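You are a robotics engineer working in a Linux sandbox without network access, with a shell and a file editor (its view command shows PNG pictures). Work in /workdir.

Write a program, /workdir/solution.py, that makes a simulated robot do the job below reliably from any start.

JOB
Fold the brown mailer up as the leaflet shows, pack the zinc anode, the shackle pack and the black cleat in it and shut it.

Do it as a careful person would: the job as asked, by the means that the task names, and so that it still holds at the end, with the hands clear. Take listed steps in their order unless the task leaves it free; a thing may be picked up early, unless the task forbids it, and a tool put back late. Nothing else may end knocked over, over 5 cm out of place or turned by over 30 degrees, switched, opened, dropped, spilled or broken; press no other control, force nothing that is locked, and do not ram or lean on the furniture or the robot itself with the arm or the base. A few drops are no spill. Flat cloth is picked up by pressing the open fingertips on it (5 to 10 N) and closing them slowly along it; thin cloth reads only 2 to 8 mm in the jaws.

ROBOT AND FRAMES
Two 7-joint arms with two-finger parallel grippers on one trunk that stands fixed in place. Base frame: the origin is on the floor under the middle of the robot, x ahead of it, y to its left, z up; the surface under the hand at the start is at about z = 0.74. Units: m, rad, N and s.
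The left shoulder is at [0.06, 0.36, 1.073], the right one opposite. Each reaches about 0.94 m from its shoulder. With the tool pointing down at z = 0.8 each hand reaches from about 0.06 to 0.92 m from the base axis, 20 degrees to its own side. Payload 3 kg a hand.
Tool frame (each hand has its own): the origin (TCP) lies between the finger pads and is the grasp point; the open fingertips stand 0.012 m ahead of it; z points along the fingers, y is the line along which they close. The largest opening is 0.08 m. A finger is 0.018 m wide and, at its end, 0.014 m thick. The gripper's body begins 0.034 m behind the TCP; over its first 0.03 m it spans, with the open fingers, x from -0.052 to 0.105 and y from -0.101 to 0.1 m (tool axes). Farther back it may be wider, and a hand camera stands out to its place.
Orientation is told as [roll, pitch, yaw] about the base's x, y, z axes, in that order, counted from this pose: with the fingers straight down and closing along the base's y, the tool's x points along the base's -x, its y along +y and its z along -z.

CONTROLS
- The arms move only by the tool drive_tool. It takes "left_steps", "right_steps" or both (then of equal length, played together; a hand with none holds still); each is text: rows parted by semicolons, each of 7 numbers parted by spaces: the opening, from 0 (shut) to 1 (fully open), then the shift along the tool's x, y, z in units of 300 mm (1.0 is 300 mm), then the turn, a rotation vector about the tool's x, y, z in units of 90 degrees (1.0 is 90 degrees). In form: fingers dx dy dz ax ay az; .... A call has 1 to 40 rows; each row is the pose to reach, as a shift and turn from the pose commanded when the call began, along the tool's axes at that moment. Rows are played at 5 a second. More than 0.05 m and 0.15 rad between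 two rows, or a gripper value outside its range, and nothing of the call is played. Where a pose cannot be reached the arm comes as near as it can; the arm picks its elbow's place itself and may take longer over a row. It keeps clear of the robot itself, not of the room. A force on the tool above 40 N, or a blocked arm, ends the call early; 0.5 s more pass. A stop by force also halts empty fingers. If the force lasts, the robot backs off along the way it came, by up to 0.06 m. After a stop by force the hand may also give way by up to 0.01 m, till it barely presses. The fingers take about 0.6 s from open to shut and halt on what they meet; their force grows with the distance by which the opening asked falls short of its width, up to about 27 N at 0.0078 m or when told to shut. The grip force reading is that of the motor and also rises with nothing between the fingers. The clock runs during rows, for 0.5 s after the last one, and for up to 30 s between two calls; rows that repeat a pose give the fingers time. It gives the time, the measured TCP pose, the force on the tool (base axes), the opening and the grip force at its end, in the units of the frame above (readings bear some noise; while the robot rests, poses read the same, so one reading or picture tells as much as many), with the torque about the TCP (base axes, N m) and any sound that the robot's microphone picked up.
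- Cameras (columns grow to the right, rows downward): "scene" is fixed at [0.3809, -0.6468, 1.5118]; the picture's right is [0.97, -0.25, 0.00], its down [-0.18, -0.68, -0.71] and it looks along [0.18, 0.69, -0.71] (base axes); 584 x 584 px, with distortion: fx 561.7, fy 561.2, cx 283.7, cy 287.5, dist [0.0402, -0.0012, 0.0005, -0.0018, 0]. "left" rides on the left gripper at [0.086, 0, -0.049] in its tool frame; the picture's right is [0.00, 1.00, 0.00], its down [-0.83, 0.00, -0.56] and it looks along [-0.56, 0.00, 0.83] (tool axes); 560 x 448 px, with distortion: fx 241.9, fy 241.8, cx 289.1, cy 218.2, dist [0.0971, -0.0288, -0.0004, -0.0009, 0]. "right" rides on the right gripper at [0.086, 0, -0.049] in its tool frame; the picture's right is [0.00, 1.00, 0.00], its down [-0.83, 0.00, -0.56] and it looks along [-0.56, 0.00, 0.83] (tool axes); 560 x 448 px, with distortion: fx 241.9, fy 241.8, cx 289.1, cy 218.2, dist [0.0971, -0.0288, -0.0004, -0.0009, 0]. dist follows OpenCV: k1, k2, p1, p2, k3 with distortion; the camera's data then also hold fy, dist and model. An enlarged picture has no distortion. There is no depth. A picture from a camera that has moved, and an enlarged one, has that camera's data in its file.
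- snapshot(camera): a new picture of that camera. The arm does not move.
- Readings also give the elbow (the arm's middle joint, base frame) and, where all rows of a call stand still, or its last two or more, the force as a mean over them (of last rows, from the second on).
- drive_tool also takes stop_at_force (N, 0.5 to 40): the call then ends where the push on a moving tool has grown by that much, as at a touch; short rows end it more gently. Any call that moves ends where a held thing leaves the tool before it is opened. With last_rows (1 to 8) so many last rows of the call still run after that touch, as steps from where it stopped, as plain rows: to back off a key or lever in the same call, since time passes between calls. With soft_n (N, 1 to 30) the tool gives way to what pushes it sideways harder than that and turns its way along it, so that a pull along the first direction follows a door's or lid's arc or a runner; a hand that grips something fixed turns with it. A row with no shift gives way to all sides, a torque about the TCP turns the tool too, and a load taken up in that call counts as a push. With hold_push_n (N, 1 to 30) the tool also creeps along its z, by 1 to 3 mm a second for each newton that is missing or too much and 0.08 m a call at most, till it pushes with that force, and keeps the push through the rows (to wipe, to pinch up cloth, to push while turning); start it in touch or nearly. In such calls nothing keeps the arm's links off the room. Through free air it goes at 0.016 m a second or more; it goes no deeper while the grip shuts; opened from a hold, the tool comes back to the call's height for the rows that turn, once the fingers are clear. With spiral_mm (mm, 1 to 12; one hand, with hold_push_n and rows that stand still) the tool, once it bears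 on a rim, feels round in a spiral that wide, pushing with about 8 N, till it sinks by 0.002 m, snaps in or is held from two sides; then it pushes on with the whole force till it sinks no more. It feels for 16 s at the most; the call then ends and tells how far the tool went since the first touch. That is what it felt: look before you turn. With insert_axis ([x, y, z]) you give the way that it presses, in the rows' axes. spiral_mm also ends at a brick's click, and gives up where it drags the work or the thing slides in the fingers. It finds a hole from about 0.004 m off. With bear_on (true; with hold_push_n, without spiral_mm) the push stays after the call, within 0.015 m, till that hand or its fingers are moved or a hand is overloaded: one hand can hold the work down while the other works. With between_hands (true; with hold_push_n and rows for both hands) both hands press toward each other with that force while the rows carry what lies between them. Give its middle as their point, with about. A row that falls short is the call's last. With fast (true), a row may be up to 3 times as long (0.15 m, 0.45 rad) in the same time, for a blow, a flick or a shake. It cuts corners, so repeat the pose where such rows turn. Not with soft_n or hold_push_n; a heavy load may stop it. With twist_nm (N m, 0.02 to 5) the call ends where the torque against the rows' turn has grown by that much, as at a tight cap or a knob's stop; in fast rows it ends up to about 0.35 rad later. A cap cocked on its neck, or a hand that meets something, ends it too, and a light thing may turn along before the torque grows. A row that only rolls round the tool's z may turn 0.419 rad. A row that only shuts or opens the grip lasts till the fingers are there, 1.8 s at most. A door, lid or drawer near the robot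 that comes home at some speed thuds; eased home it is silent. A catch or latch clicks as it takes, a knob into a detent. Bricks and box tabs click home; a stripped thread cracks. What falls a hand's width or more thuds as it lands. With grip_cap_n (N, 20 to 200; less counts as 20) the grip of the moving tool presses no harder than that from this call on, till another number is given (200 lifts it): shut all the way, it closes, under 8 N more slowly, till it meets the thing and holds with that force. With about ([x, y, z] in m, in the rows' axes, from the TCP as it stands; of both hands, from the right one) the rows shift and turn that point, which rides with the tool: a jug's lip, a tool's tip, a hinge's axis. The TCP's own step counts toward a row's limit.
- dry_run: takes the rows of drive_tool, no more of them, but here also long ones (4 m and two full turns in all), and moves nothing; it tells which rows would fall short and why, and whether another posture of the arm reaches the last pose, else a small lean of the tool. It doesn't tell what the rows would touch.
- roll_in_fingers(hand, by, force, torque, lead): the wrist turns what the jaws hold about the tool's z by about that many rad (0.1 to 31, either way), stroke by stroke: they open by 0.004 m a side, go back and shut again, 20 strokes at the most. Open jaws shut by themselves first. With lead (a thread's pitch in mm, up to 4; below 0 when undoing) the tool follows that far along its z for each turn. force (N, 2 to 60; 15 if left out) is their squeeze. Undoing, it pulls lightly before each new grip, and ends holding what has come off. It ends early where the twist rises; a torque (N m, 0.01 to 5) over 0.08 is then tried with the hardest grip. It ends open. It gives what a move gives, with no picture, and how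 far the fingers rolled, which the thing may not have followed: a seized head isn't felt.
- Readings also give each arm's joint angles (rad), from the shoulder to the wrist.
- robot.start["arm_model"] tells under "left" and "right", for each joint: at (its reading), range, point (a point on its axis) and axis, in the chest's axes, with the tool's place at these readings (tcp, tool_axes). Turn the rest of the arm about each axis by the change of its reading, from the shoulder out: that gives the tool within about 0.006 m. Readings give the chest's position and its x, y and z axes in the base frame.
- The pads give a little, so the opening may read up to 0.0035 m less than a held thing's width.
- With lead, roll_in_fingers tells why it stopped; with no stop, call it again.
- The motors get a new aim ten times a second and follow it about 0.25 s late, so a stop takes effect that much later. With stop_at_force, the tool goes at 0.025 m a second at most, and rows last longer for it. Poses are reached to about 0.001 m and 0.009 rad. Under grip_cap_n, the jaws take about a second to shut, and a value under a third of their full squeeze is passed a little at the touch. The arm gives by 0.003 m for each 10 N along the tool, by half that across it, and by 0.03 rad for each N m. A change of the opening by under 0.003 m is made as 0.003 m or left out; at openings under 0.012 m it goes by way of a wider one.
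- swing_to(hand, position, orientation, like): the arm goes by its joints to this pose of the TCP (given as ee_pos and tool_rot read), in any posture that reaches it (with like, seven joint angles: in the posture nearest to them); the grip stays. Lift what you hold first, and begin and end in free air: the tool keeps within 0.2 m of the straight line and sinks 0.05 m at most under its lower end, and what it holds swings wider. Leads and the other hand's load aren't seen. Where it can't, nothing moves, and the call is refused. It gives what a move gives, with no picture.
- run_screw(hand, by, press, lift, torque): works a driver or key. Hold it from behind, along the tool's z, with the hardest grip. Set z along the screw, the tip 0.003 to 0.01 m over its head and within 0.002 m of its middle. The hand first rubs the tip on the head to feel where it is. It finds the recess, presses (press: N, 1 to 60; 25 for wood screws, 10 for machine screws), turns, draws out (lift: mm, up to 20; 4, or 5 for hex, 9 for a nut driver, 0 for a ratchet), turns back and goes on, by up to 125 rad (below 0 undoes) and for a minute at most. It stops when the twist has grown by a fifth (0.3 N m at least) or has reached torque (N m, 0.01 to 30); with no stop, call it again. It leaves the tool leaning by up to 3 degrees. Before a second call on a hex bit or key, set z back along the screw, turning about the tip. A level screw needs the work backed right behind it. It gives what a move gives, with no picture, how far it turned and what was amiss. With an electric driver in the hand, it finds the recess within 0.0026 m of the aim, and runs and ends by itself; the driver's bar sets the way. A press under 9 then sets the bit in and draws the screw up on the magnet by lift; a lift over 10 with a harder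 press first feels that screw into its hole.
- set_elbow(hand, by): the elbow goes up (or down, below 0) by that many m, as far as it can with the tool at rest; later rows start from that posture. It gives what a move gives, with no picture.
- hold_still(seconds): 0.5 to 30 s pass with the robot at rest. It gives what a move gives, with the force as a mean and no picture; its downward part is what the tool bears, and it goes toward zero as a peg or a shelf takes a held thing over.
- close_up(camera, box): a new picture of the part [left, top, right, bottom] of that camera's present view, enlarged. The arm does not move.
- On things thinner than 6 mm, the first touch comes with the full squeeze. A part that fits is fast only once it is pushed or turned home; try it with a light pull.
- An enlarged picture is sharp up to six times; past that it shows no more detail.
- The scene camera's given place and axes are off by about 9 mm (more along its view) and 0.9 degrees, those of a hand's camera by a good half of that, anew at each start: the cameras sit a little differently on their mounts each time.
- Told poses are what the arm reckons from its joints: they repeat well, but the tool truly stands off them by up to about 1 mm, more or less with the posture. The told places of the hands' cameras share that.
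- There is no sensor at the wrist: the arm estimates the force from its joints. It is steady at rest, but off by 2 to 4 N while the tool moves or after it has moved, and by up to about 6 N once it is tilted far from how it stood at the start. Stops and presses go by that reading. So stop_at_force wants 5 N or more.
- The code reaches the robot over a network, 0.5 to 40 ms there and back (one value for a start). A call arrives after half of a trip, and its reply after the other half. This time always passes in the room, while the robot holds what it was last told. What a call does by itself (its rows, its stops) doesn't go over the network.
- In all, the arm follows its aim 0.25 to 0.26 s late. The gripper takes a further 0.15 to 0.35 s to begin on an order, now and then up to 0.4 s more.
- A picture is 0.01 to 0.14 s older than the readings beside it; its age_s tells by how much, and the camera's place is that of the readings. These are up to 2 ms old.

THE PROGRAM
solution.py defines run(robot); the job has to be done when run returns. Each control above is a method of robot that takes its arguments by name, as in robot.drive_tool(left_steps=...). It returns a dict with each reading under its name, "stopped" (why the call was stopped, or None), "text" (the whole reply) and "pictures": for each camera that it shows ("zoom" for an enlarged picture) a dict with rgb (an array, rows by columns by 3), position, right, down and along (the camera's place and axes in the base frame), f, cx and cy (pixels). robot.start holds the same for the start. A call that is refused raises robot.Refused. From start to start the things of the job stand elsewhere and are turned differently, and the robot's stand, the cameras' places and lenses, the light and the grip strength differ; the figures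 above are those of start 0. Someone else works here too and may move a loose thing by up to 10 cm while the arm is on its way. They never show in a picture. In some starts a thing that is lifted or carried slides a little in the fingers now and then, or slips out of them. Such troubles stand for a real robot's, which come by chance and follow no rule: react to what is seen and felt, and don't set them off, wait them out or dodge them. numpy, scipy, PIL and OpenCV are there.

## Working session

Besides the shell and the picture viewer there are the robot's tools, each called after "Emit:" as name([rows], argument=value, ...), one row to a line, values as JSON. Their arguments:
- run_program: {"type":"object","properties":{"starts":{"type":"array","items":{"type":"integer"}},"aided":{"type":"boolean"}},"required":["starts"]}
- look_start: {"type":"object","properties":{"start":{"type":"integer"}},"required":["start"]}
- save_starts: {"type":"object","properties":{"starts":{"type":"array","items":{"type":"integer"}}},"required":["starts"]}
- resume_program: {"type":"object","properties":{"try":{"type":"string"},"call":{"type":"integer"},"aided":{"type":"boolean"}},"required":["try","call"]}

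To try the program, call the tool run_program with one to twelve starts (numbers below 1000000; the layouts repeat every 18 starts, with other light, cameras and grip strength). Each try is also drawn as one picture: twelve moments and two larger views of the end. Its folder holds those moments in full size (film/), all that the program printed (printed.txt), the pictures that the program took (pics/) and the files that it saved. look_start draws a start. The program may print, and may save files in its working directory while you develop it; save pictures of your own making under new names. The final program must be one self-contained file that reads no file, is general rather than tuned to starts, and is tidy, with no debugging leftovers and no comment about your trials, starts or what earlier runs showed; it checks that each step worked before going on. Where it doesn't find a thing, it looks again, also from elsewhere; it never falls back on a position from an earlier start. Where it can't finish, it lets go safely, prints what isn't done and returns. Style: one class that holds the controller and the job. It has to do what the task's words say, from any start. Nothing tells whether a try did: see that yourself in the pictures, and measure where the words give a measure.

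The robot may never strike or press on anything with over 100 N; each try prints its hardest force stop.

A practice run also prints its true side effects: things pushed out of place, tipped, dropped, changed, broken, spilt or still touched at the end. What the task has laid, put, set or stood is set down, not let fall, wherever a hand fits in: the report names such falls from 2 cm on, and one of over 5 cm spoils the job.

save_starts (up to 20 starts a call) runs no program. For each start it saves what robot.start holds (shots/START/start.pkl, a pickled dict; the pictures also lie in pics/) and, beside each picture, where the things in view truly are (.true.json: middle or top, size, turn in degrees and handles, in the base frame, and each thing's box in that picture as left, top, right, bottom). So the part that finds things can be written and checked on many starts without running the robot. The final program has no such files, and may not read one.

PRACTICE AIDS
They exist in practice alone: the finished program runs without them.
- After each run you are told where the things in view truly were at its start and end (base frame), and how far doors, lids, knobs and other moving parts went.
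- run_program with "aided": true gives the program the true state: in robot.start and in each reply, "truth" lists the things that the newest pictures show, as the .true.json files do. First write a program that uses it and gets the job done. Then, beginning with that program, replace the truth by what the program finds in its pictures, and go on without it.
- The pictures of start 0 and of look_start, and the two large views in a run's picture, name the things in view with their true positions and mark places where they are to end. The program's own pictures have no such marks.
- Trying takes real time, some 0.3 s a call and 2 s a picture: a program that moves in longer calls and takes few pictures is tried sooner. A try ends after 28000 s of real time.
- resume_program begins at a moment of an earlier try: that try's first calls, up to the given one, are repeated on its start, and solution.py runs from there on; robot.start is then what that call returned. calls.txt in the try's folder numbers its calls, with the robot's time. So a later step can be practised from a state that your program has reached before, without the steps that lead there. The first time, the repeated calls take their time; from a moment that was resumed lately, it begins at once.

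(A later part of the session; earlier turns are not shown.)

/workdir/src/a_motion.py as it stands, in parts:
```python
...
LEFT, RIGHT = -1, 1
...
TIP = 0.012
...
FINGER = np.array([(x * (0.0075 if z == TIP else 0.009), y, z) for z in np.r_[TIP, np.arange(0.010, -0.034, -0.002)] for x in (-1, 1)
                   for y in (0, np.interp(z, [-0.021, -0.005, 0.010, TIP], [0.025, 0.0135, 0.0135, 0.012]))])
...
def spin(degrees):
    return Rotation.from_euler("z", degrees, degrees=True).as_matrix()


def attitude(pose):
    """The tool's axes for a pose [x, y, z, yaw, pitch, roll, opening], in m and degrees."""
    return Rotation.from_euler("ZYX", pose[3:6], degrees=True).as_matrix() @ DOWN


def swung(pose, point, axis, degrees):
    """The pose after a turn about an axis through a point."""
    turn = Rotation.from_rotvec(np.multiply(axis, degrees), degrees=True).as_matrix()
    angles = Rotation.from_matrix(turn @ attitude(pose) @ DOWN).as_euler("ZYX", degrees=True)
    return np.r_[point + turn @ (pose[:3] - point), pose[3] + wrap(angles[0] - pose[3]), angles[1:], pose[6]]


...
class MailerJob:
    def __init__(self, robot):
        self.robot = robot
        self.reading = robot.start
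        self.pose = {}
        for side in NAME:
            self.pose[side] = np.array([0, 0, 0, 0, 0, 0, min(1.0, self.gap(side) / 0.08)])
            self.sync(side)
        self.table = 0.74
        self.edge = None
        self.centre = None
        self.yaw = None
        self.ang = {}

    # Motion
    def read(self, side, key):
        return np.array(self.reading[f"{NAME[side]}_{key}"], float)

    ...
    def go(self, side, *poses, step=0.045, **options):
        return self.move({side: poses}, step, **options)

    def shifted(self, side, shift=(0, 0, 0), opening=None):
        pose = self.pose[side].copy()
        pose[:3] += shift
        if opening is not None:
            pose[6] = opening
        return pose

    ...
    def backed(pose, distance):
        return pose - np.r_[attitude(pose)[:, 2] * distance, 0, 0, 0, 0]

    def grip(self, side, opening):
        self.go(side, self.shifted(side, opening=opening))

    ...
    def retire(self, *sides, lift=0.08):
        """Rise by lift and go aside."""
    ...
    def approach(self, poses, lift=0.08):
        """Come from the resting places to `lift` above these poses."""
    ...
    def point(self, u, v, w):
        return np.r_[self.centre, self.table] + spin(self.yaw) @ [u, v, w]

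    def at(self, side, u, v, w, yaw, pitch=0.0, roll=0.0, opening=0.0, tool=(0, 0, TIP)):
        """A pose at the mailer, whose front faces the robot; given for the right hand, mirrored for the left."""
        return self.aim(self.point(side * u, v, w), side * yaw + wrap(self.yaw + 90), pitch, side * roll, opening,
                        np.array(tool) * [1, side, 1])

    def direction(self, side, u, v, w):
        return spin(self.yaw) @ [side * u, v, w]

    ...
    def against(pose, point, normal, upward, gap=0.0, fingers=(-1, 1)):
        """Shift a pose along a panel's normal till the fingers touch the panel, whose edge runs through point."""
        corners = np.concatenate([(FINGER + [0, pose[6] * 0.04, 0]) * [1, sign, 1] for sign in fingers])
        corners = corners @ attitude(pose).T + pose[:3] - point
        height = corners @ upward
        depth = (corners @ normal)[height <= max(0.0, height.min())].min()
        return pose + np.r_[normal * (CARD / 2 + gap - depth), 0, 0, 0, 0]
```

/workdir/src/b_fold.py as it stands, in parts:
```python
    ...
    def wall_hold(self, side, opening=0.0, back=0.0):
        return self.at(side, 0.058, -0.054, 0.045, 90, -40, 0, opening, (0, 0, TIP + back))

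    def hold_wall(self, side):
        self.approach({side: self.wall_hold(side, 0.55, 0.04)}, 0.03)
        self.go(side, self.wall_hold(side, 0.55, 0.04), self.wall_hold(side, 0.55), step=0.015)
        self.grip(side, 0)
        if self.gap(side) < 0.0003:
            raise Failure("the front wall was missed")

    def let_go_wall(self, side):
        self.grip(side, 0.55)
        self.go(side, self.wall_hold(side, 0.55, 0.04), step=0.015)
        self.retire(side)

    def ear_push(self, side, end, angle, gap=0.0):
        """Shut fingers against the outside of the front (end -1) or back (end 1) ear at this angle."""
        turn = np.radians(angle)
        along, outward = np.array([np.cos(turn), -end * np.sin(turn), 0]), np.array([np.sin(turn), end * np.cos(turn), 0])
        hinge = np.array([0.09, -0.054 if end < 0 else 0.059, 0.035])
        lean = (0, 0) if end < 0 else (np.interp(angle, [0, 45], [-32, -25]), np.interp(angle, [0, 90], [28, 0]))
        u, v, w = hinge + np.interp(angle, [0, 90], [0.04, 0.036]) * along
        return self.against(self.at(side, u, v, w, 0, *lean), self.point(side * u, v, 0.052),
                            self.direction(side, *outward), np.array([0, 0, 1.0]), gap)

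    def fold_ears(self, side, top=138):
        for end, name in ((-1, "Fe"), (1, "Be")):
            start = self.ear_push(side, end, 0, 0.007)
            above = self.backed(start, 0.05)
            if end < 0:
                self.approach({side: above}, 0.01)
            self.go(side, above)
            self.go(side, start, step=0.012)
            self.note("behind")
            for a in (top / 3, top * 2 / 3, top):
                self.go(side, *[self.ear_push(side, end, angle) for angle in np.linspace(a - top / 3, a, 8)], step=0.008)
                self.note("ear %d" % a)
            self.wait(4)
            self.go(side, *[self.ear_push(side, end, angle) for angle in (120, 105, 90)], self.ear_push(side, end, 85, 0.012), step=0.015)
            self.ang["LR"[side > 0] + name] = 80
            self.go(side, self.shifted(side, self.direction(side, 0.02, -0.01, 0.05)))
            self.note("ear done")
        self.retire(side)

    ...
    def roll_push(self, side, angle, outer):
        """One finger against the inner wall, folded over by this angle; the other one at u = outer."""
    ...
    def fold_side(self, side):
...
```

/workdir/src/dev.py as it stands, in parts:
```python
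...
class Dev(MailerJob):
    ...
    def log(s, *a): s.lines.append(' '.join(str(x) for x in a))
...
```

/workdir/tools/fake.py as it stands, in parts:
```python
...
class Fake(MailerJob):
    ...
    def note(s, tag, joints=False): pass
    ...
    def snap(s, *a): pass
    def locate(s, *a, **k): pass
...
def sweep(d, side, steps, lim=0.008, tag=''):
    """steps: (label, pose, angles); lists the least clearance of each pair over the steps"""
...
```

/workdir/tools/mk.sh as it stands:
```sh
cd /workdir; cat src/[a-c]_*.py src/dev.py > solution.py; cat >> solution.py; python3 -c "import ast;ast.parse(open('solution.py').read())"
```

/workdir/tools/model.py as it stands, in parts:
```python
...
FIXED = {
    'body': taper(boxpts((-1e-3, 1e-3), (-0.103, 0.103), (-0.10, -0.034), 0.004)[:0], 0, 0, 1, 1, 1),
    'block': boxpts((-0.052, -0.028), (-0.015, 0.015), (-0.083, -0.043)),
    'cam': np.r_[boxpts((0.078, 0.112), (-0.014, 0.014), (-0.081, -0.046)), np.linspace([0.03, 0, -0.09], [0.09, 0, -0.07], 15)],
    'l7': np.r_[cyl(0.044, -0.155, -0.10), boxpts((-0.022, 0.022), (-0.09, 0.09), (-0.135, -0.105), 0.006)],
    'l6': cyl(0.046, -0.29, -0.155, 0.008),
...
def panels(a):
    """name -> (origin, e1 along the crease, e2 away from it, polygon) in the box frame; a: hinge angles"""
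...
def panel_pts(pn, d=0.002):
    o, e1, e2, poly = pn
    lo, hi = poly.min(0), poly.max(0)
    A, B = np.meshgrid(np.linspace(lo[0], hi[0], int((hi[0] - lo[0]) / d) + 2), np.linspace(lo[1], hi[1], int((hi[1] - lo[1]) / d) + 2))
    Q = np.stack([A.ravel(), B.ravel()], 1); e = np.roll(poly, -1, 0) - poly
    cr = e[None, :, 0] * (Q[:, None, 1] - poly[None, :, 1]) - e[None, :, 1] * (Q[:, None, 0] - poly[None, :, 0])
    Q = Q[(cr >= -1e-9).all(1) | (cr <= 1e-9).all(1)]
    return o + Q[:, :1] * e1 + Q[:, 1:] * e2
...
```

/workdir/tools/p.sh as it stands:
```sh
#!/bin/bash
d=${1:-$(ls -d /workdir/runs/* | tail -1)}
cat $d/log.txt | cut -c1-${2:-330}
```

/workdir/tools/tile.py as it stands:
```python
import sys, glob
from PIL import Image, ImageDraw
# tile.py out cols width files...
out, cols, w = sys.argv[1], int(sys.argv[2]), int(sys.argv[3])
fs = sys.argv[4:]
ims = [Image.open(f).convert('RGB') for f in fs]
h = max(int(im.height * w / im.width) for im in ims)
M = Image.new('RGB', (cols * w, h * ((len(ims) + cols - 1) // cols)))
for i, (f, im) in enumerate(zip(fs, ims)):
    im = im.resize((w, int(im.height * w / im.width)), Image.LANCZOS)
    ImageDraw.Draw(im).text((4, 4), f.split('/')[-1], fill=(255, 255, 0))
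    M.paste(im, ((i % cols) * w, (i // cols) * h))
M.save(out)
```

```bash
cd /workdir; python3 - <<'E'
s=open('src/b_fold.py').read()
old=s[s.index("        return self.against(self.at(side, u, v, w, 0, *lean)"):s.index("    def fold_ears")]
new='''        pose = self.against(self.at(side, u, v, w, 0, *lean), self.point(side * u, v, 0.052),
                            self.direction(side, *outward), np.array([0, 0, 1.0]), gap)
        return pose if end < 0 else swung(pose, self.point(0, 0.054, 0), self.direction(1, 1, 0, 0), self.back - 80)

'''
s=s.replace(old,new)
open('src/b_fold.py','w').write(s)
s=open('src/a_motion.py').read()
s=s.replace("        self.ang = {}\n","        self.back = 70.0\n        self.ang = {}\n")
open('src/a_motion.py','w').write(s)
E
cat > /tmp/t6.py <<'E'
import sys; sys.path.insert(0,'/workdir/tools')
from fake import *
side=RIGHT
for true in (58,62,68,74,78):
    d=Fake(0.375,0); d.centre=np.array([0.54,0]); d.yaw=-90; d.ang=dict(Fw=90,Bw=true); d.robot.quiet=True; S='LR'[side>0]; d.back=68
    d.retire(LEFT,RIGHT); d.hold_wall(-side)
    d.approach({side:d.ear_push(side,-1,0,0.012)},0.05)
    start=d.ear_push(side,1,0,0.007)
    sweep(d,side,[(a,d.backed(start,a),{}) for a in (0.05,0.04,0.03,0.02,0.01,0)],tag='%d enter'%true)
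    sweep(d,side,[(a,d.ear_push(side,1,a),{S+'Be':a}) for a in range(0,151,15)],tag='back')
E
python3 /tmp/t6.py
cat > /tmp/job.py <<'E'
def job(d):
    d.edge, d.lane = 0.41, 0.0
    d.locate()
    d.hold_wall(LEFT); d.note('held')
    d.back = 67
    d.fold_ears(RIGHT, 150)
    d.let_go_wall(LEFT)
    d.hold_wall(RIGHT); d.note('held')
    d.back = d.th['brown mailer back wall']['now']
    d.fold_ears(LEFT, 150)
    d.snap('scene')
    d.fold_side(LEFT)
    d.snap('scene', 'right')
    d.note('end')
E
bash tools/mk.sh < /tmp/job.py
```

```text
58 enter tip-RBe -0@0.01, fing-RBe -0@0, block-Rlidwg 7@0
back tip-RBe -1@0, fing-RBe -1@75, block-Rlidwg 6@0
62 enter tip-RBe -0@0.02, fing-RBe -0@0, body-Rlidwg 4@0
back tip-RBe -1@0, fing-RBe -1@0, block-Rlidwg 5@15
68 enter tip-RBe 4@0.01, body-Rlidwg -1@0, fing-RBe 2@0
back tip-RBe -0@30, fing-RBe -1@30, body-Rlidwg 2@0, block-Rlidwg 1@45
74 enter body-Rlidwg -1@0, tip-RBe 8@0.02, fing-RBe 6@0, body-lid -1@0
back tip-RBe -1@120, fing-RBe 1@105, body-lid 4@0, body-Rlidwg -1@0, block-Rlidwg -1@45, block-lid 7@150
78 enter body-Rlidwg -1@0.03, body-lid -1@0
back tip-RBe -1@135, fing-RBe 0@105, body-lid -1@0, body-Rlidwg -1@0, block-Rlidwg -1@45, block-lid 0@150
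```

Emit:
resume_program(try="035_start16", call=85, aided=true)

```text
start 16: the program ran to its end; ended at 345 s after 71 calls; force stops 0; side effects: parcel front is still touched; picture: runs/037_start16/film.png
truly, at the start (base frame, m): brown mailer middle [0.592, -0.08, 0.741], turned 120.0 degrees; zinc anode middle [0.696, 0.234, 0.748], turned -20.0 degrees; brown mailer inside top [0.589, -0.082, 0.743], turned 120.0 degrees; shackle pack middle [0.526, -0.354, 0.748], turned -173.0 degrees; black cleat middle [0.597, 0.279, 0.748], turned 119.0 degrees; brown mailer right front ear middle [0.608, 0.061, 0.741], turned to -0.0 degrees (shut 90.0, open 0.0); red pouring cup middle [0.755, 0.398, 0.77], turned -90.0 degrees; brown mailer right inner wall middle [0.496, 0.089, 0.741], turned to 0.0 degrees (shut 90.0, open 0.0); brown mailer right wall top middle [0.513, 0.059, 0.741], turned to 0.0 degrees (shut 90.0, open 0.0); brown mailer left outer wall middle [0.654, -0.188, 0.741], turned to -0.0 degrees (shut 90.0, open 0.0); brown mailer left wall top middle [0.671, -0.219, 0.741], turned to 0.0 degrees (shut 90.0, open 0.0); brown mailer left back ear middle [0.576, -0.22, 0.741], turned to 0.0 degrees (shut 90.0, open 0.0); wing nut middle [0.615, 0.43, 0.751], turned -90.0 degrees; brown mailer left inner wall middle [0.688, -0.248, 0.741], turned to 0.0 degrees (shut 90.0, open 0.0); wing nut middle [0.675, 0.43, 0.751], turned -75.0 degrees; brown mailer right outer wall middle [0.53, 0.029, 0.741], turned to -0.0 degrees (shut 90.0, open 0.0)
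truly, at the end (base frame, m): brown mailer middle [0.54, 0.0, 0.742], turned -89.0 degrees; zinc anode middle [0.696, 0.237, 0.748], turned -20.0 degrees; shackle pack middle [0.526, -0.354, 0.748], turned -173.0 degrees; black cleat middle [0.597, 0.279, 0.748], turned 119.0 degrees; brown mailer right front ear middle [0.51, -0.093, 0.772], turned to 85.2 degrees (shut 90.0, open 0.0); brown mailer front wall middle [0.486, -0.001, 0.773], turned to 90.0 degrees (shut 90.0, open 0.0); brown mailer right outer wall middle [0.541, -0.125, 0.742], turned to 0.5 degrees (shut 90.0, open 0.0); brown mailer right back ear middle [0.59, -0.104, 0.777], turned to 54.7 degrees (shut 90.0, open 0.0); brown mailer right wall top middle [0.541, -0.16, 0.742], turned to 0.1 degrees (shut 90.0, open 0.0); brown mailer back wall middle [0.607, 0.0, 0.77], turned to 64.6 degrees (shut 90.0, open 0.0); brown mailer right inner wall middle [0.542, -0.195, 0.743], turned to 0.3 degrees (shut 90.0, open 0.0); brown mailer left front ear middle [0.509, 0.091, 0.772], turned to 86.5 degrees (shut 90.0, open 0.0); brown mailer right lid wing middle [0.634, -0.101, 0.851], turned to 31.4 degrees (shut 90.0, open 0.0); brown mailer lid middle [0.644, 0.001, 0.846], turned to -0.5 degrees (shut 90.0, open 0.0); brown mailer left inner wall middle [0.539, 0.106, 0.812], turned to 66.7 degrees (shut 90.0, open 0.0); brown mailer left back ear middle [0.584, 0.094, 0.779], turned to 80.7 degrees (shut 90.0, open 0.0)
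truly, parts that move: brown mailer right front ear turns from 90 (shut) to 0 (open) degrees: -0 at the start, -0 to 148.8 on the way, 85.2 at the end; brown mailer right inner wall turns from 90 (shut) to 0 (open) degrees: 0 at the start, 0 to 0.4 on the way, 0.3 at the end; brown mailer right wall top turns from 90 (shut) to 0 (open) degrees: 0 at the start, -0.2 to 0.1 on the way, 0.1 at the end; brown mailer left outer wall turns from 90 (shut) to 0 (open) degrees: -0 at the start, -0 to 90.4 on the way, 89.1 at the end; brown mailer left wall top turns from 90 (shut) to 0 (open) degrees: 0 at the start, 0 to 64.4 on the way, 42.7 at the end; brown mailer left back ear turns from 90 (shut) to 0 (open) degrees: 0 at the start, -0.7 to 140.8 on the way, 80.7 at the end; brown mailer left inner wall turns from 90 (shut) to 0 (open) degrees: 0 at the start, 0 to 118.5 on the way, 66.7 at the end; brown mailer right outer wall turns from 90 (shut) to 0 (open) degrees: -0 at the start, -2.1 to 0.6 on the way, 0.5 at the end
```

```bash
cd /workdir; bash tools/p.sh
```

```text
#1 located t201  |  | l(-1 -0 1) r(-1 -1 -1)
#5 held t207 Bw=67 Fw=90 | d(-1 0 1) 0 t0 | l(-2 -0 1) r(-2 -0 -1)
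#9 behind t214 Bw=67 Fw=90 | d(-1 0 1) 0 t0 | l(-1 1 2) r(-3 0 0)
#10 ear 50 t216 Bw=68 Fw=90 RFe=47 | d(-3 2 1) 1 t0 | l(1 2 2) r(-4 -1 2)
#11 ear 100 t218 Bw=68 Fw=90 RFe=106 | d(-2 1 1) 0 t0 | l(-2 2 1) r(-1 -0 2)
#12 ear 150 t220 Bw=68 Fw=90 RFe=149 | d(-1 0 1) 0 t0 | l(-3 0 2) r(-0 -2 0)
#15 ear done t228 Bw=68 Fw=90 RFe=85 | d(-1 0 1) 0 t0 | l(-2 0 2) r(-2 -0 -1)
#17 behind t231 Bw=66 Fw=89 RFe=85 | d(-1 1 1) 0 t0 | l(-3 -1 1) r(-4 -1 -0)
#18 ear 50 t233 Bw=88 Fw=90 RBe=30 RFe=85 | d(-2 0 1) 0 t0 | l(-2 3 -0) r(-2 -1 -1)
#19 ear 100 t235 Bw=93 Fw=90 Low=2 RBe=74 RFe=85 Rlidwg=39 Row=-2 | d(-12 9 4) 6 t2 | l(-2 12 2) r(1 -13 2)
#20 ear 150 t237 Bw=88 Fw=89 Low=2 RBe=98 RFe=102 Rlidwg=72 Row=-2 | d(-21 17 4) 14 t2 | l(-3 10 3) r(-1 -15 6)
#23 ear done t244 Bw=77 Fw=90 Low=2 RBe=55 RFe=85 Rlidwg=33 Row=-2 | d(0 0 3) 0 t2 | l(-1 0 2) r(-1 -1 -1)
#31 held t260 Bw=73 Fw=90 RBe=55 RFe=85 Rlidwg=33 | d(0 0 1) 0 t0 | l(-1 1 -0) r(-3 -1 0)
#35 behind t267 Bw=72 Fw=90 RBe=55 RFe=85 | d(0 0 1) 0 t0 | l(-1 1 2) r(-2 -2 2)
#36 ear 50 t270 Bw=71 Fw=90 LFe=47 RBe=55 RFe=85 | d(2 1 1) -1 t0 | l(-2 2 1) r(-1 -1 1)
#37 ear 100 t272 Bw=71 Fw=90 LFe=104 RBe=55 RFe=85 | d(1 -0 0) -1 t0 | l(0 1 1) r(-2 -2 0)
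#38 ear 150 t274 Bw=71 Fw=90 LFe=149 RBe=55 RFe=85 | d(0 0 0) 0 t0 | l(-0 2 1) r(-2 -1 2)
#41 ear done t281 Bw=71 Fw=90 LFe=86 RBe=55 RFe=85 | d(0 0 1) 0 t0 | l(1 -0 1) r(-2 -0 1)
#43 behind t285 Bw=70 Fw=90 LFe=86 RBe=55 RFe=85 | d(0 0 1) 0 t0 | l(-2 -0 2) r(-2 -0 0)
#44 ear 50 t287 Bw=85 Fw=90 LBe=36 LFe=86 Llidwg=3 RBe=55 RFe=85 | d(2 -0 1) -1 t0 | l(2 4 0) r(-6 -4 2)
#45 ear 100 t289 Bw=74 Fw=90 LBe=90 LFe=86 Llidwg=84 RBe=55 RFe=85 | d(4 3 1) -2 t0 | l(-2 4 3) r(-2 -3 1)
#46 ear 150 t291 Bw=66 Fw=90 LBe=139 LFe=86 Llidwg=128 RBe=55 RFe=85 | d(3 2 1) -1 t0 | l(-0 3 1) r(-3 -3 1)
#49 ear done t298 Bw=60 Fw=90 LBe=81 LFe=86 Llidwg=65 RBe=55 RFe=85 | d(0 0 1) 0 t0 | l(-2 0 -1) r(-2 -1 1)
#52 tilted t303 Bw=61 Fw=90 LBe=81 LFe=86 RBe=55 RFe=85 Rlidwg=31 | d(0 5 23) 0 t24 | l(0 1 1) r(-2 -1 -0)
#55 under t310 Bw=61 Fw=91 LFe=86 RBe=55 RFe=85 Rlidwg=31 | d(3 6 22) 0 t23 | l(-1 7 0) r(-3 -5 1)
#56 flap 40 t312 Bw=62 Fw=91 LBe=81 LFe=86 Liw=12 Low=24 Lwt=13 RBe=55 RFe=85 | d(1 5 22) 0 t23 | l(-1 2 2) r(-4 -2 -1)
#57 level t314 Bw=62 Fw=89 LBe=81 LFe=86 Liw=7 Low=35 Lwt=8 RBe=55 RFe=85 | d(2 3 1) -2 t0 | l(-2 0 0) r(0 -2 1)
#58 flap 90 t317 Bw=63 Fw=90 LBe=87 LFe=89 Liw=6 Llidwg=65 Low=85 Lwt=7 RBe=55 RFe=85 | d(1 -0 1) -1 t0 | l(0 1 0) r(-2 -2 1)
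#59 turned t322 Bw=63 Fw=90 LBe=87 LFe=89 Liw=5 Llidwg=65 Low=85 Lwt=5 RBe=55 RFe=85 | d(1 -0 1) -1 t0 | l(-0 0 2) r(-2 -1 0)
#60 roll 30 t325 Bw=63 Fw=90 LBe=90 LFe=90 Liw=13 Llidwg=65 Low=90 Lwt=16 RBe=55 RFe=85 | d(1 -0 0) -1 t0 | l(-0 3 2) r(-2 -1 -0)
#61 roll 60 t328 Bw=63 Fw=90 LBe=92 LFe=90 Liw=13 Llidwg=65 Low=90 Lwt=44 RBe=55 RFe=85 | d(1 -0 0) -1 t0 | l(-1 1 5) r(-3 -1 0)
#62 roll 90 t330 Bw=63 Fw=90 LBe=96 LFe=90 Liw=23 Llidwg=65 Low=90 Lwt=64 RBe=55 RFe=85 | d(1 -0 1) -1 t0 | l(-1 2 3) r(-3 -3 2)
#63 roll 120 t333 Bw=63 Fw=90 LBe=92 LFe=89 Liw=58 Llidwg=65 Low=89 Lwt=62 RBe=55 RFe=85 | d(1 -0 0) -1 t0 | l(-2 1 4) r(-2 -1 1)
#64 roll 150 t335 Bw=63 Fw=90 LBe=89 LFe=89 Liw=95 Llidwg=65 Low=88 Lwt=53 RBe=55 RFe=85 | d(1 -0 0) -1 t0 | l(0 -1 7) r(-3 -1 1)
#65 roll 180 t337 Bw=63 Fw=90 LBe=89 LFe=90 Liw=112 Llidwg=65 Low=89 Lwt=48 RBe=55 RFe=85 | d(0 0 0) 0 t0 | l(-4 -5 14) r(-2 2 1)
#67 pinched 0.0151 t340 Bw=64 Fw=90 LBe=90 LFe=90 Liw=118 Llidwg=65 Low=90 Lwt=51 RBe=55 RFe=85 | d(0 0 0) 0 t0 | l(-2 -4 12) r(-2 2 1)
#68 opened t342 Bw=64 Fw=90 LBe=89 LFe=89 Liw=109 Llidwg=65 Low=89 Lwt=43 RBe=55 RFe=85 | d(-1 0 0) 0 t0 | l(-3 -5 6) r(-2 2 2)
#71 end t345 Bw=65 Fw=90 LBe=81 LFe=86 Liw=67 RBe=55 RFe=85 Rlidwg=31 | d(0 0 1) 0 t0 | l(-1 0 0) r(-2 -0 1)
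```

```bash
cd /workdir; ls runs/037_start16/pics runs/037_start16/film; python3 tools/tile.py view/t.png 2 760 $(ls runs/037_start16/pics/*.png | tail -2) runs/037_start16/film/10* runs/037_start16/film/11*
```

```text
runs/037_start16/film:
00_165s.png
01_174s.png
02_194s.png
03_201s.png
04_225s.png
05_237s.png
06_266s.png
07_280s.png
08_301s.png
09_317s.png
10_345s.png
11_345s.png

runs/037_start16/pics:
115_scene.json
115_scene.png
172_scene.json
172_scene.png
193_scene.json
193_scene.png
194_right.json
194_right.png
```

View /workdir/view/t.png

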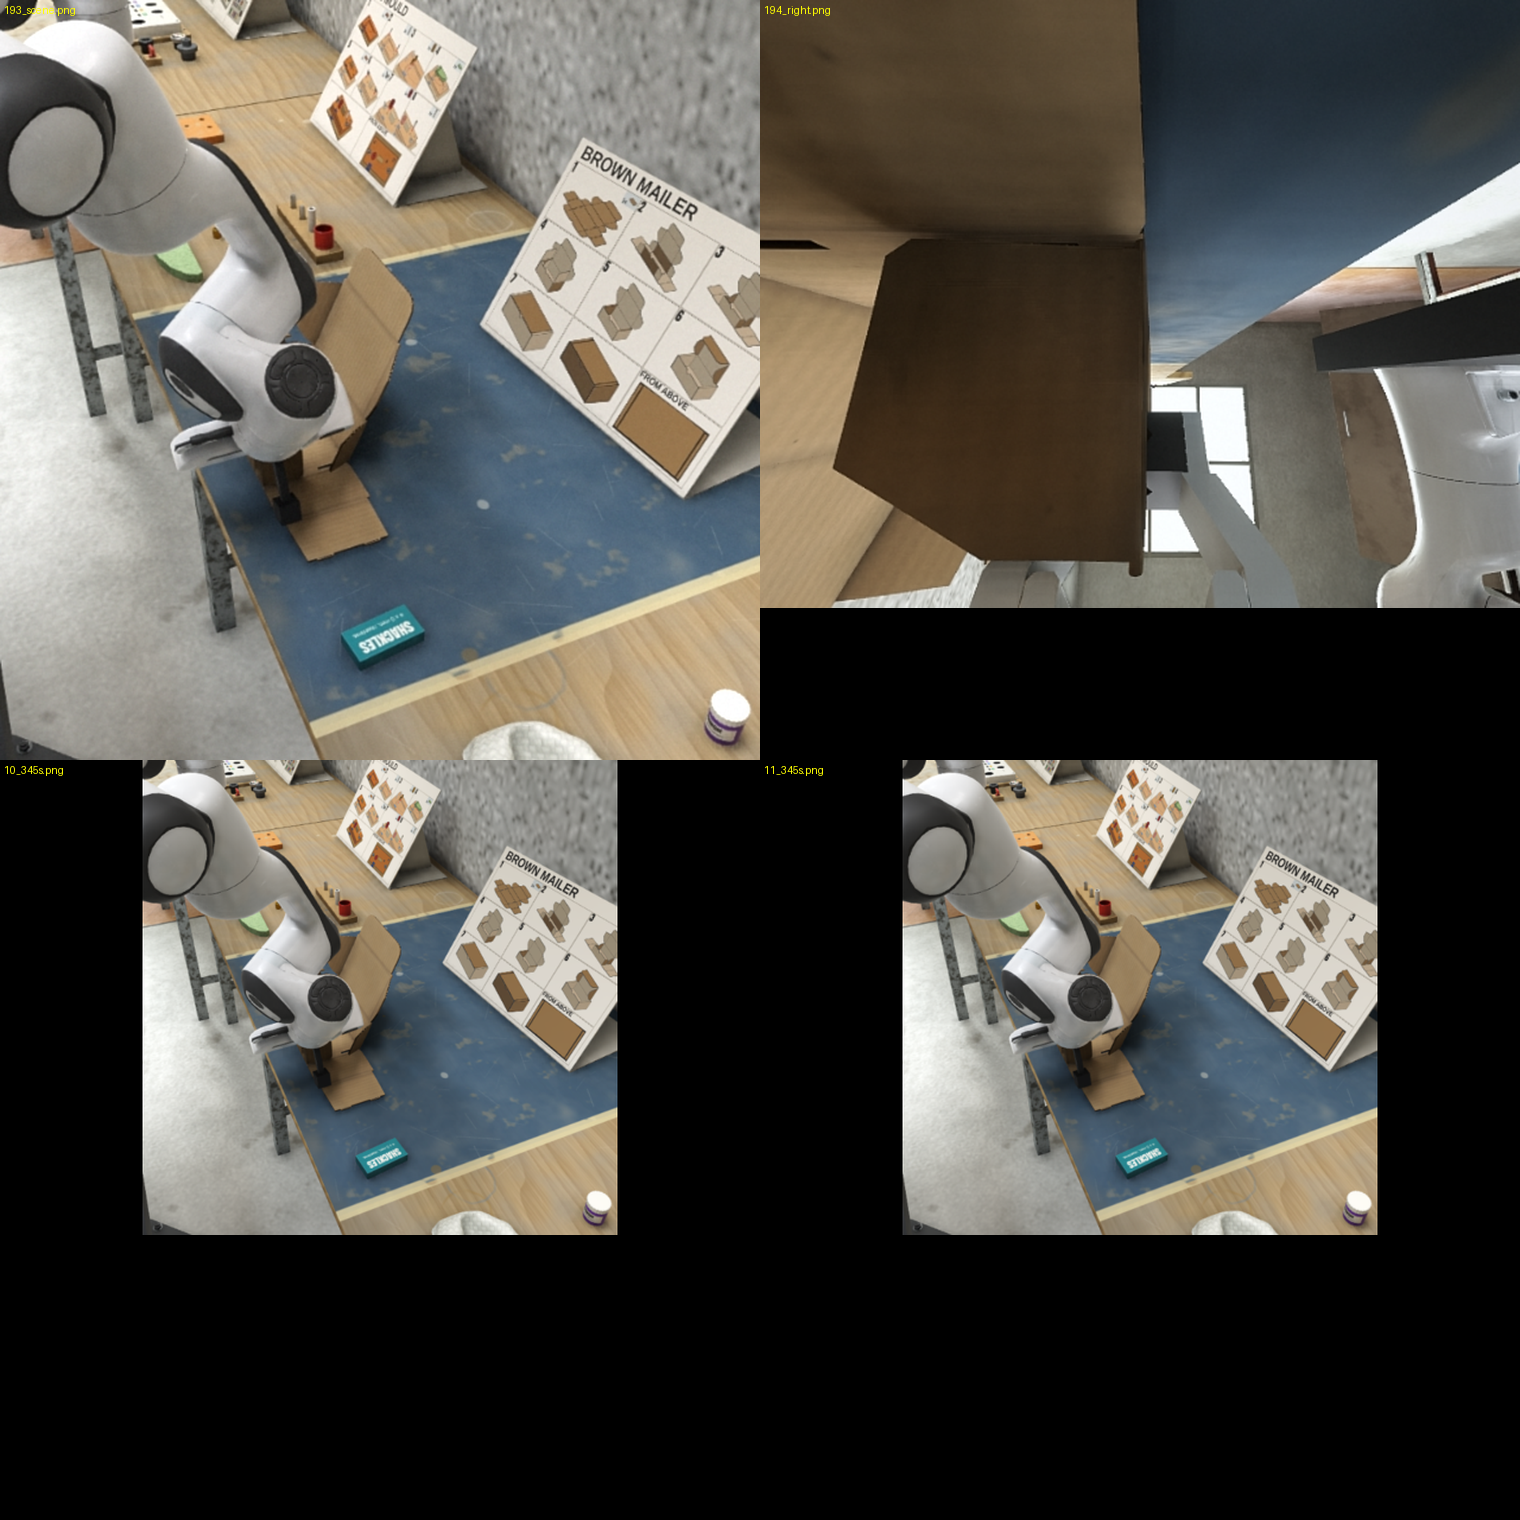

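```bash
cd /workdir; sed -n 142,147p runs/037_start16/calls.txt; cat > /tmp/job.py <<'E'
def job(d):
    d.edge, d.lane = 0.41, 0.0
    d.centre, d.yaw = np.array([0.54, -0.001]), -90
    side = LEFT
    d.pose[RIGHT][6] = 0; d.pose[LEFT][6] = 0
    for a in range(30, 181, 30):
        d.go(side, *[d.roll_push(side, angle, np.interp(angle, [105, 130], [0.108, 0.097])) for angle in np.linspace(a - 30, a, 9)[a > 30:] if angle < 172], step=0.006)
        d.snap('left'); d.note("roll %d" % a)
    d.grip(side, 0.4)
    d.go(side, d.shifted(side, (0, 0, 0.08)))
    d.go(side, d.at(side, 0.06, -0.02, 0.14, 0, 15, 0, 1)); d.snap('left'); d.note('up')
    d.go(side, d.at(side, 0.09, 0.0, 0.14, 90, 10, 0, 1)); d.snap('left'); d.note('up')
    for n, t in d.now.items(): d.log(n, t)
E
bash tools/mk.sh < /tmp/job.py
```

```text
142 314.5 s drive_tool
143 317.0 s drive_tool
144 322.3 s drive_tool
145 325.4 s drive_tool
146 327.5 s drive_tool
147 330.3 s drive_tool
```

Emit:
resume_program(try="037_start16", call=144, aided=true)

```text
start 16: the program ran to its end; ended at 343 s after 18 calls; force stops 0; side effects: parcel front is still touched; picture: runs/038_start16/film.png
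truly, at the start (base frame, m): brown mailer middle [0.592, -0.08, 0.741], turned 120.0 degrees; zinc anode middle [0.696, 0.234, 0.748], turned -20.0 degrees; brown mailer inside top [0.589, -0.082, 0.743], turned 120.0 degrees; shackle pack middle [0.526, -0.354, 0.748], turned -173.0 degrees; black cleat middle [0.597, 0.279, 0.748], turned 119.0 degrees; brown mailer right front ear middle [0.608, 0.061, 0.741], turned to -0.0 degrees (shut 90.0, open 0.0); red pouring cup middle [0.755, 0.398, 0.77], turned -90.0 degrees; brown mailer right inner wall middle [0.496, 0.089, 0.741], turned to 0.0 degrees (shut 90.0, open 0.0); brown mailer right wall top middle [0.513, 0.059, 0.741], turned to 0.0 degrees (shut 90.0, open 0.0); brown mailer left outer wall middle [0.654, -0.188, 0.741], turned to -0.0 degrees (shut 90.0, open 0.0); brown mailer left wall top middle [0.671, -0.219, 0.741], turned to 0.0 degrees (shut 90.0, open 0.0); brown mailer left back ear middle [0.576, -0.22, 0.741], turned to 0.0 degrees (shut 90.0, open 0.0); wing nut middle [0.615, 0.43, 0.751], turned -90.0 degrees; brown mailer left inner wall middle [0.688, -0.248, 0.741], turned to 0.0 degrees (shut 90.0, open 0.0); wing nut middle [0.675, 0.43, 0.751], turned -75.0 degrees; brown mailer right outer wall middle [0.53, 0.029, 0.741], turned to -0.0 degrees (shut 90.0, open 0.0)
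truly, at the end (base frame, m): brown mailer middle [0.54, 0.0, 0.742], turned -89.0 degrees; zinc anode middle [0.696, 0.237, 0.748], turned -20.0 degrees; brown mailer inside top [0.544, 0.0, 0.743], turned -89.0 degrees; shackle pack middle [0.526, -0.354, 0.748], turned -173.0 degrees; brown mailer right front ear middle [0.51, -0.093, 0.772], turned to 85.2 degrees (shut 90.0, open 0.0); brown mailer front wall middle [0.486, -0.001, 0.773], turned to 90.0 degrees (shut 90.0, open 0.0); brown mailer left inner wall middle [0.539, 0.108, 0.815], turned to 60.1 degrees (shut 90.0, open 0.0); brown mailer left lid wing middle [0.625, 0.092, 0.855], turned to 65.1 degrees (shut 90.0, open 0.0); brown mailer right outer wall middle [0.541, -0.125, 0.742], turned to 0.5 degrees (shut 90.0, open 0.0); brown mailer left wall top middle [0.538, 0.133, 0.794], turned to 34.4 degrees (shut 90.0, open 0.0); brown mailer right back ear middle [0.59, -0.104, 0.777], turned to 54.7 degrees (shut 90.0, open 0.0); brown mailer right wall top middle [0.541, -0.16, 0.742], turned to 0.1 degrees (shut 90.0, open 0.0); brown mailer left back ear middle [0.585, 0.094, 0.779], turned to 80.7 degrees (shut 90.0, open 0.0); brown mailer left outer wall middle [0.539, 0.113, 0.766], turned to 50.6 degrees (shut 90.0, open 0.0); brown mailer back wall middle [0.608, 0.0, 0.77], turned to 64.1 degrees (shut 90.0, open 0.0); brown mailer lid middle [0.645, 0.0, 0.845], turned to -0.5 degrees (shut 90.0, open 0.0)
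truly, parts that move: brown mailer right front ear turns from 90 (shut) to 0 (open) degrees: -0 at the start, -0 to 148.8 on the way, 85.2 at the end; brown mailer right inner wall turns from 90 (shut) to 0 (open) degrees: 0 at the start, 0 to 0.4 on the way, 0.4 at the end; brown mailer right wall top turns from 90 (shut) to 0 (open) degrees: 0 at the start, -0.2 to 0.1 on the way, 0.1 at the end; brown mailer left outer wall turns from 90 (shut) to 0 (open) degrees: -0 at the start, -0 to 90.4 on the way, 50.6 at the end; brown mailer left wall top turns from 90 (shut) to 0 (open) degrees: 0 at the start, 0 to 65.8 on the way, 34.4 at the end; brown mailer left back ear turns from 90 (shut) to 0 (open) degrees: 0 at the start, -0.7 to 140.8 on the way, 80.7 at the end; brown mailer left inner wall turns from 90 (shut) to 0 (open) degrees: 0 at the start, 0 to 111.7 on the way, 60.1 at the end; brown mailer right outer wall turns from 90 (shut) to 0 (open) degrees: -0 at the start, -2.1 to 0.6 on the way, 0.5 at the end
```

```bash
cd /workdir; bash tools/p.sh | head -12; python3 tools/tile.py view/t.png 3 560 $(ls runs/038_start16/pics/*left.png | tail -6)
```

```text
#2 roll 30 t325 Fw=90 LBe=90 LFe=90 Liw=14 Llidwg=65 Low=90 Lwt=17 RBe=55 RFe=85 | d(0 0 0) 0 t0 | l(-1 2 3) r(-2 -1 1)
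#4 roll 60 t327 Fw=90 LBe=90 LFe=89 Liw=13 Llidwg=65 Low=89 Lwt=47 RBe=55 RFe=85 | d(0 0 0) 0 t0 | l(-1 0 4) r(-2 -1 1)
#6 roll 90 t330 Bw=63 Fw=90 LBe=97 LFe=90 Liw=22 Llidwg=65 Low=90 Lwt=66 RBe=55 RFe=85 | d(0 0 0) 0 t0 | l(0 2 1) r(-4 -2 3)
#8 roll 120 t333 Bw=63 Fw=90 LBe=92 LFe=89 Liw=56 Llidwg=65 Low=88 Lwt=63 RBe=55 RFe=85 | d(0 0 1) 0 t0 | l(-1 0 4) r(-3 0 1)
#10 roll 150 t335 Bw=63 Fw=90 LBe=91 LFe=89 Liw=94 Llidwg=65 Low=89 Lwt=53 RBe=55 RFe=85 | d(0 0 0) 0 t0 | l(-2 -1 9) r(-3 -2 1)
#12 roll 180 t337 Bw=63 Fw=90 LBe=89 LFe=90 Liw=112 Llidwg=65 Low=89 Lwt=47 RBe=55 RFe=85 | d(0 0 0) 0 t0 | l(-2 -2 16) r(-2 -0 -0)
#16 up t340 Fw=90 LBe=81 LFe=86 Liw=60 Llidwg=65 Low=51 Lwt=34 RBe=55 RFe=85 | d(0 0 1) 1 t0 | l(-1 0 0) r(-2 -1 2)
#18 up t343 Fw=90 LBe=81 LFe=86 Liw=60 Llidwg=65 Low=51 Lwt=34 RBe=55 RFe=85 | d(-1 0 1) 1 t0 | l(-2 1 1) r(-2 -1 1)
brown mailer {'name': 'brown mailer', 'centre': [0.54, 0.0, 0.742], 'size': [0.186, 0.108, 0.003], 'yaw': -89.0, 'tilt': 0, 'foot_top_z': [0.74, 0.743]}
zinc anode {'name': 'zinc anode', 'centre': [0.696, 0.237, 0.748], 'size': [0.072, 0.034, 0.016], 'yaw': -20.0, 'tilt': 0, 'foot_top_z': [0.74, 0.756]}
brown mailer inside {'name': 'brown mailer inside', 'top': [0.544, 0.0, 0.743], 'size': [0.142, 0.081], 'yaw': -89.0}
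shackle pack {'name': 'shackle pack', 'centre': [0.526, -0.354, 0.748], 'size': [0.075, 0.04, 0.016], 'yaw': -173.0, 'tilt': 0, 'foot_top_z': [0.74, 0.756]}
```

View /workdir/view/t.png

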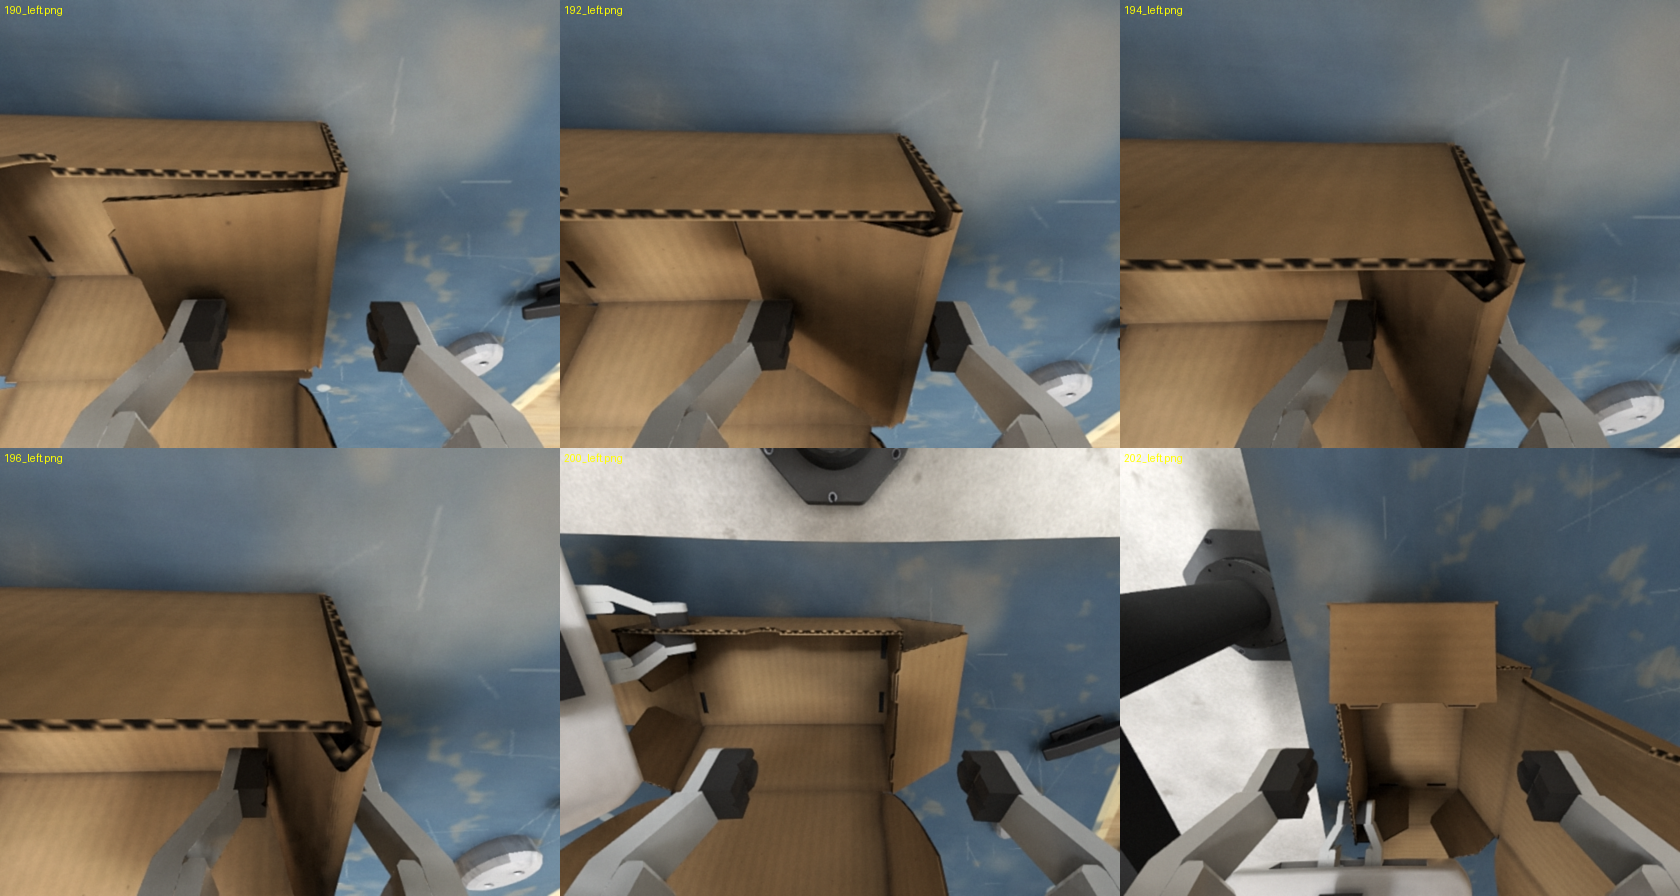

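```bash
cd /workdir; cat > tools/opt.py <<'E'
"""distance fields in the box frame (right side; u = -y base, v = +x base)"""
import sys; sys.path.insert(0,'/workdir/tools')
from fake import *
from scipy import ndimage as ndi
LO=np.array([-0.26,-0.22,-0.01]); RES=0.0025; SH=(250,190,130)
def field(P):
    g=np.ones(SH,bool); i=np.round((P-LO)/RES).astype(int); i=i[((i>=0)&(i<SH)).all(1)]; g[tuple(i.T)]=False
    return (ndi.distance_transform_edt(g)*RES).astype(np.float32)
def pts(angs,names):
    return np.concatenate([panel_pts(p) for a in angs for n,p in panels(a).items() if n in names])
def look(F,P):
    return ndi.map_coordinates(F,((P-LO)/RES).T,order=1,mode='nearest')
D=Fake(0.375,0); D.centre=np.array([0.54,0]); D.yaw=-90; D.robot.quiet=True
def box(P): return (P-[0.54,0,0.74])@spin(-90)
FIX={k:v[::2] if len(v)>300 else v for k,v in model.FIXED.items() if k!='l6'}
def parts(pose):
    R=attitude(pose); out={k:box(v@R.T+pose[:3]) for k,v in FIX.items()}
    for s in (-1,1): out['f%d'%s]=box(((FINGER+[0,pose[6]*0.04,0])*[1,s,1])@R.T+pose[:3])
    return out
E
cat > /tmp/o1.py <<'E'
import sys; sys.path.insert(0,'/workdir/tools')
from opt import *
BACK=('Bw','lid','tuck','Rlidwg','Llidwg')
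hold=np.concatenate(list(parts(D.wall_hold(LEFT)).values()))
front=np.r_[pts([dict(Fw=90)],('Fw','RFe','LFe','base','Row','Riw','Rwt')),hold]
FF=field(front)
FB={k:field(pts([dict(Bw=a) for a in np.arange(lo,hi+1,1.5)],BACK)) for k,(lo,hi) in dict(a=(60,95),b=(70,97),c=(70,90)).items()}
def pose_of(al,th,x,gap=0):
    yaw,pitch,roll,op,w,r=x
    t=np.radians(al); hv=0.054+w/np.tan(np.radians(th))
    p=D.at(RIGHT,0.09+r*np.cos(t)+(0.0014+gap)*np.sin(t),hv-r*np.sin(t)+(0.0014+gap)*np.cos(t),w,yaw,pitch,roll,op,(0,-op*0.04,TIP))
    return p
def clear(al,th,F,x,gap=0,say=False):
    P=parts(pose_of(al,th,x,gap)); c={}
    for k,Q in P.items():
        c[k+'-B']=look(F,Q).min(); c[k+'-F']=look(FF,Q).min(); c[k+'-T']=Q[:,2].min()
    if say: return ' '.join('%s %.0f'%(k,1e3*v) for k,v in sorted(c.items(),key=lambda kv:kv[1])[:4])
    return min(c.values())
if __name__=='__main__':
  rng=np.random.default_rng(0)
  print(parts(pose_of(0,70,[90,0,0,1,0.035,0.04]))['f-1'].mean(0))
  lo=np.array([-20,-45,-30,0.35,0.028,0.036]); hi=np.array([120,10,30,1,0.036,0.042])
  for al,th,k,gap in ((0,70,'a',0.012),(0,88,'b',0),(25,88,'b',0),(50,86,'b',0),(75,82,'b',0),(100,80,'c',0),(125,80,'c',0),(145,80,'c',0)):
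    lo[0],hi[0]=max(-20,50-al),max(20,120-al)
    X=rng.uniform(lo,hi,(500,6))
    for it in range(6):
        S=np.array([clear(al,th,FB[k],x,gap) for x in X]); E=X[np.argsort(-S)[:20]]
        X=np.clip(np.r_[E,rng.normal(E.mean(0),E.std(0)*1.2+1e-6,(120,6))],lo,hi)
    print(al,E[0],clear(al,th,FB[k],E[0],gap,True))
E
python3 /tmp/o1.py
```

```text
[0.13  0.077 0.057]
0 [ 97.275 -31.743 -12.461   0.944   0.028   0.041] block-B 4 f1-F 5 f1-T 8 body-B 8
0 [ 93.628 -33.563 -12.878   0.805   0.034   0.041] body-B 13 f1-F 13 cam-T 14 block-B 14
25 [ 89.474 -35.623  -4.564   0.679   0.033   0.042] body-B 15 cam-T 15 f1-F 16 block-B 17
50 [ 13.35  -39.303  19.856   0.989   0.036   0.042] block-B 15 cam-T 17 body-F 17 f1-F 20
75 [ -4.969 -37.211  28.391   0.973   0.035   0.041] block-B 18 body-F 18 cam-T 20 f-1-F 23
100 [  6.503 -31.687  22.005   0.983   0.036   0.041] block-B 25 body-F 25 f-1-B 25 f-1-F 26
125 [  0.384 -33.737  27.387   0.865   0.033   0.042] f-1-B 20 body-F 20 cam-F 21 block-B 21
145 [ -4.205 -35.894  26.221   0.832   0.029   0.042] cam-F 12 f-1-B 12 body-F 13 cam-T 15
```

```bash
cd /workdir; cat > /tmp/o2.py <<'E'
import sys; sys.path.insert(0,'/tmp')
from o1 import *
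FB['e']=field(pts([dict(Bw=a) for a in np.arange(60,80,1.5)],BACK))
rng=np.random.default_rng(0)
for al,th,k,gap,yaw in ((0,62,'e',0.006,90),(0,75,'e',0,90),(0,88,'b',0,90),(15,88,'b',0,85),(30,88,'b',0,70),(45,86,'b',0,50),(60,85,'b',0,30),(75,82,'b',0,10),(100,80,'c',0,0),(125,80,'c',0,0),(145,80,'c',0,0)):
    lo=np.array([yaw,-35,-30,0.9,0.033,0.041]); hi=np.array([yaw,10,30,0.9,0.033,0.041])
    X=rng.uniform(lo,hi,(100,6))
    for it in range(4):
        S=np.array([clear(al,th,FB[k],x,gap) for x in X]); E=X[np.argsort(-S)[:10]]
        X=np.clip(np.r_[E,rng.normal(E.mean(0),E.std(0)*1.2+1e-6,(40,6))],lo,hi)
    print(al,E[0][:3].round(),clear(al,th,FB[k],E[0],gap,True))
E
python3 /tmp/o2.py
```

```text
0 [ 90. -35.  -7.] cam-T 14 body-B 14 f1-F 17 body-F 19
0 [ 90. -35.  -7.] body-B 14 cam-T 14 f1-F 17 f1-T 20
0 [ 90. -35.  -8.] block-B 13 f1-F 13 cam-T 14 body-B 15
15 [ 85. -35.   1.] f1-F 11 block-B 11 body-B 15 cam-T 20
30 [ 70. -35.  12.] f1-F 6 block-B 6 body-B 14 cam-T 22
45 [ 50. -33.  18.] f1-F 6 block-B 6 body-B 13 f-1-F 23
60 [ 30. -33.  19.] block-B 10 f1-F 10 body-F 18 body-B 19
75 [ 10. -32.   8.] block-B 12 body-F 14 f1-F 24 f-1-B 25
100 [  0. -31.  23.] f-1-F 23 block-B 23 body-F 23 f-1-T 25
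125 [  0. -34.  26.] f-1-B 20 body-F 20 cam-F 21 block-B 21
145 [  0. -34.  23.] body-F 10 f-1-B 10 cam-F 11 block-B 11
```

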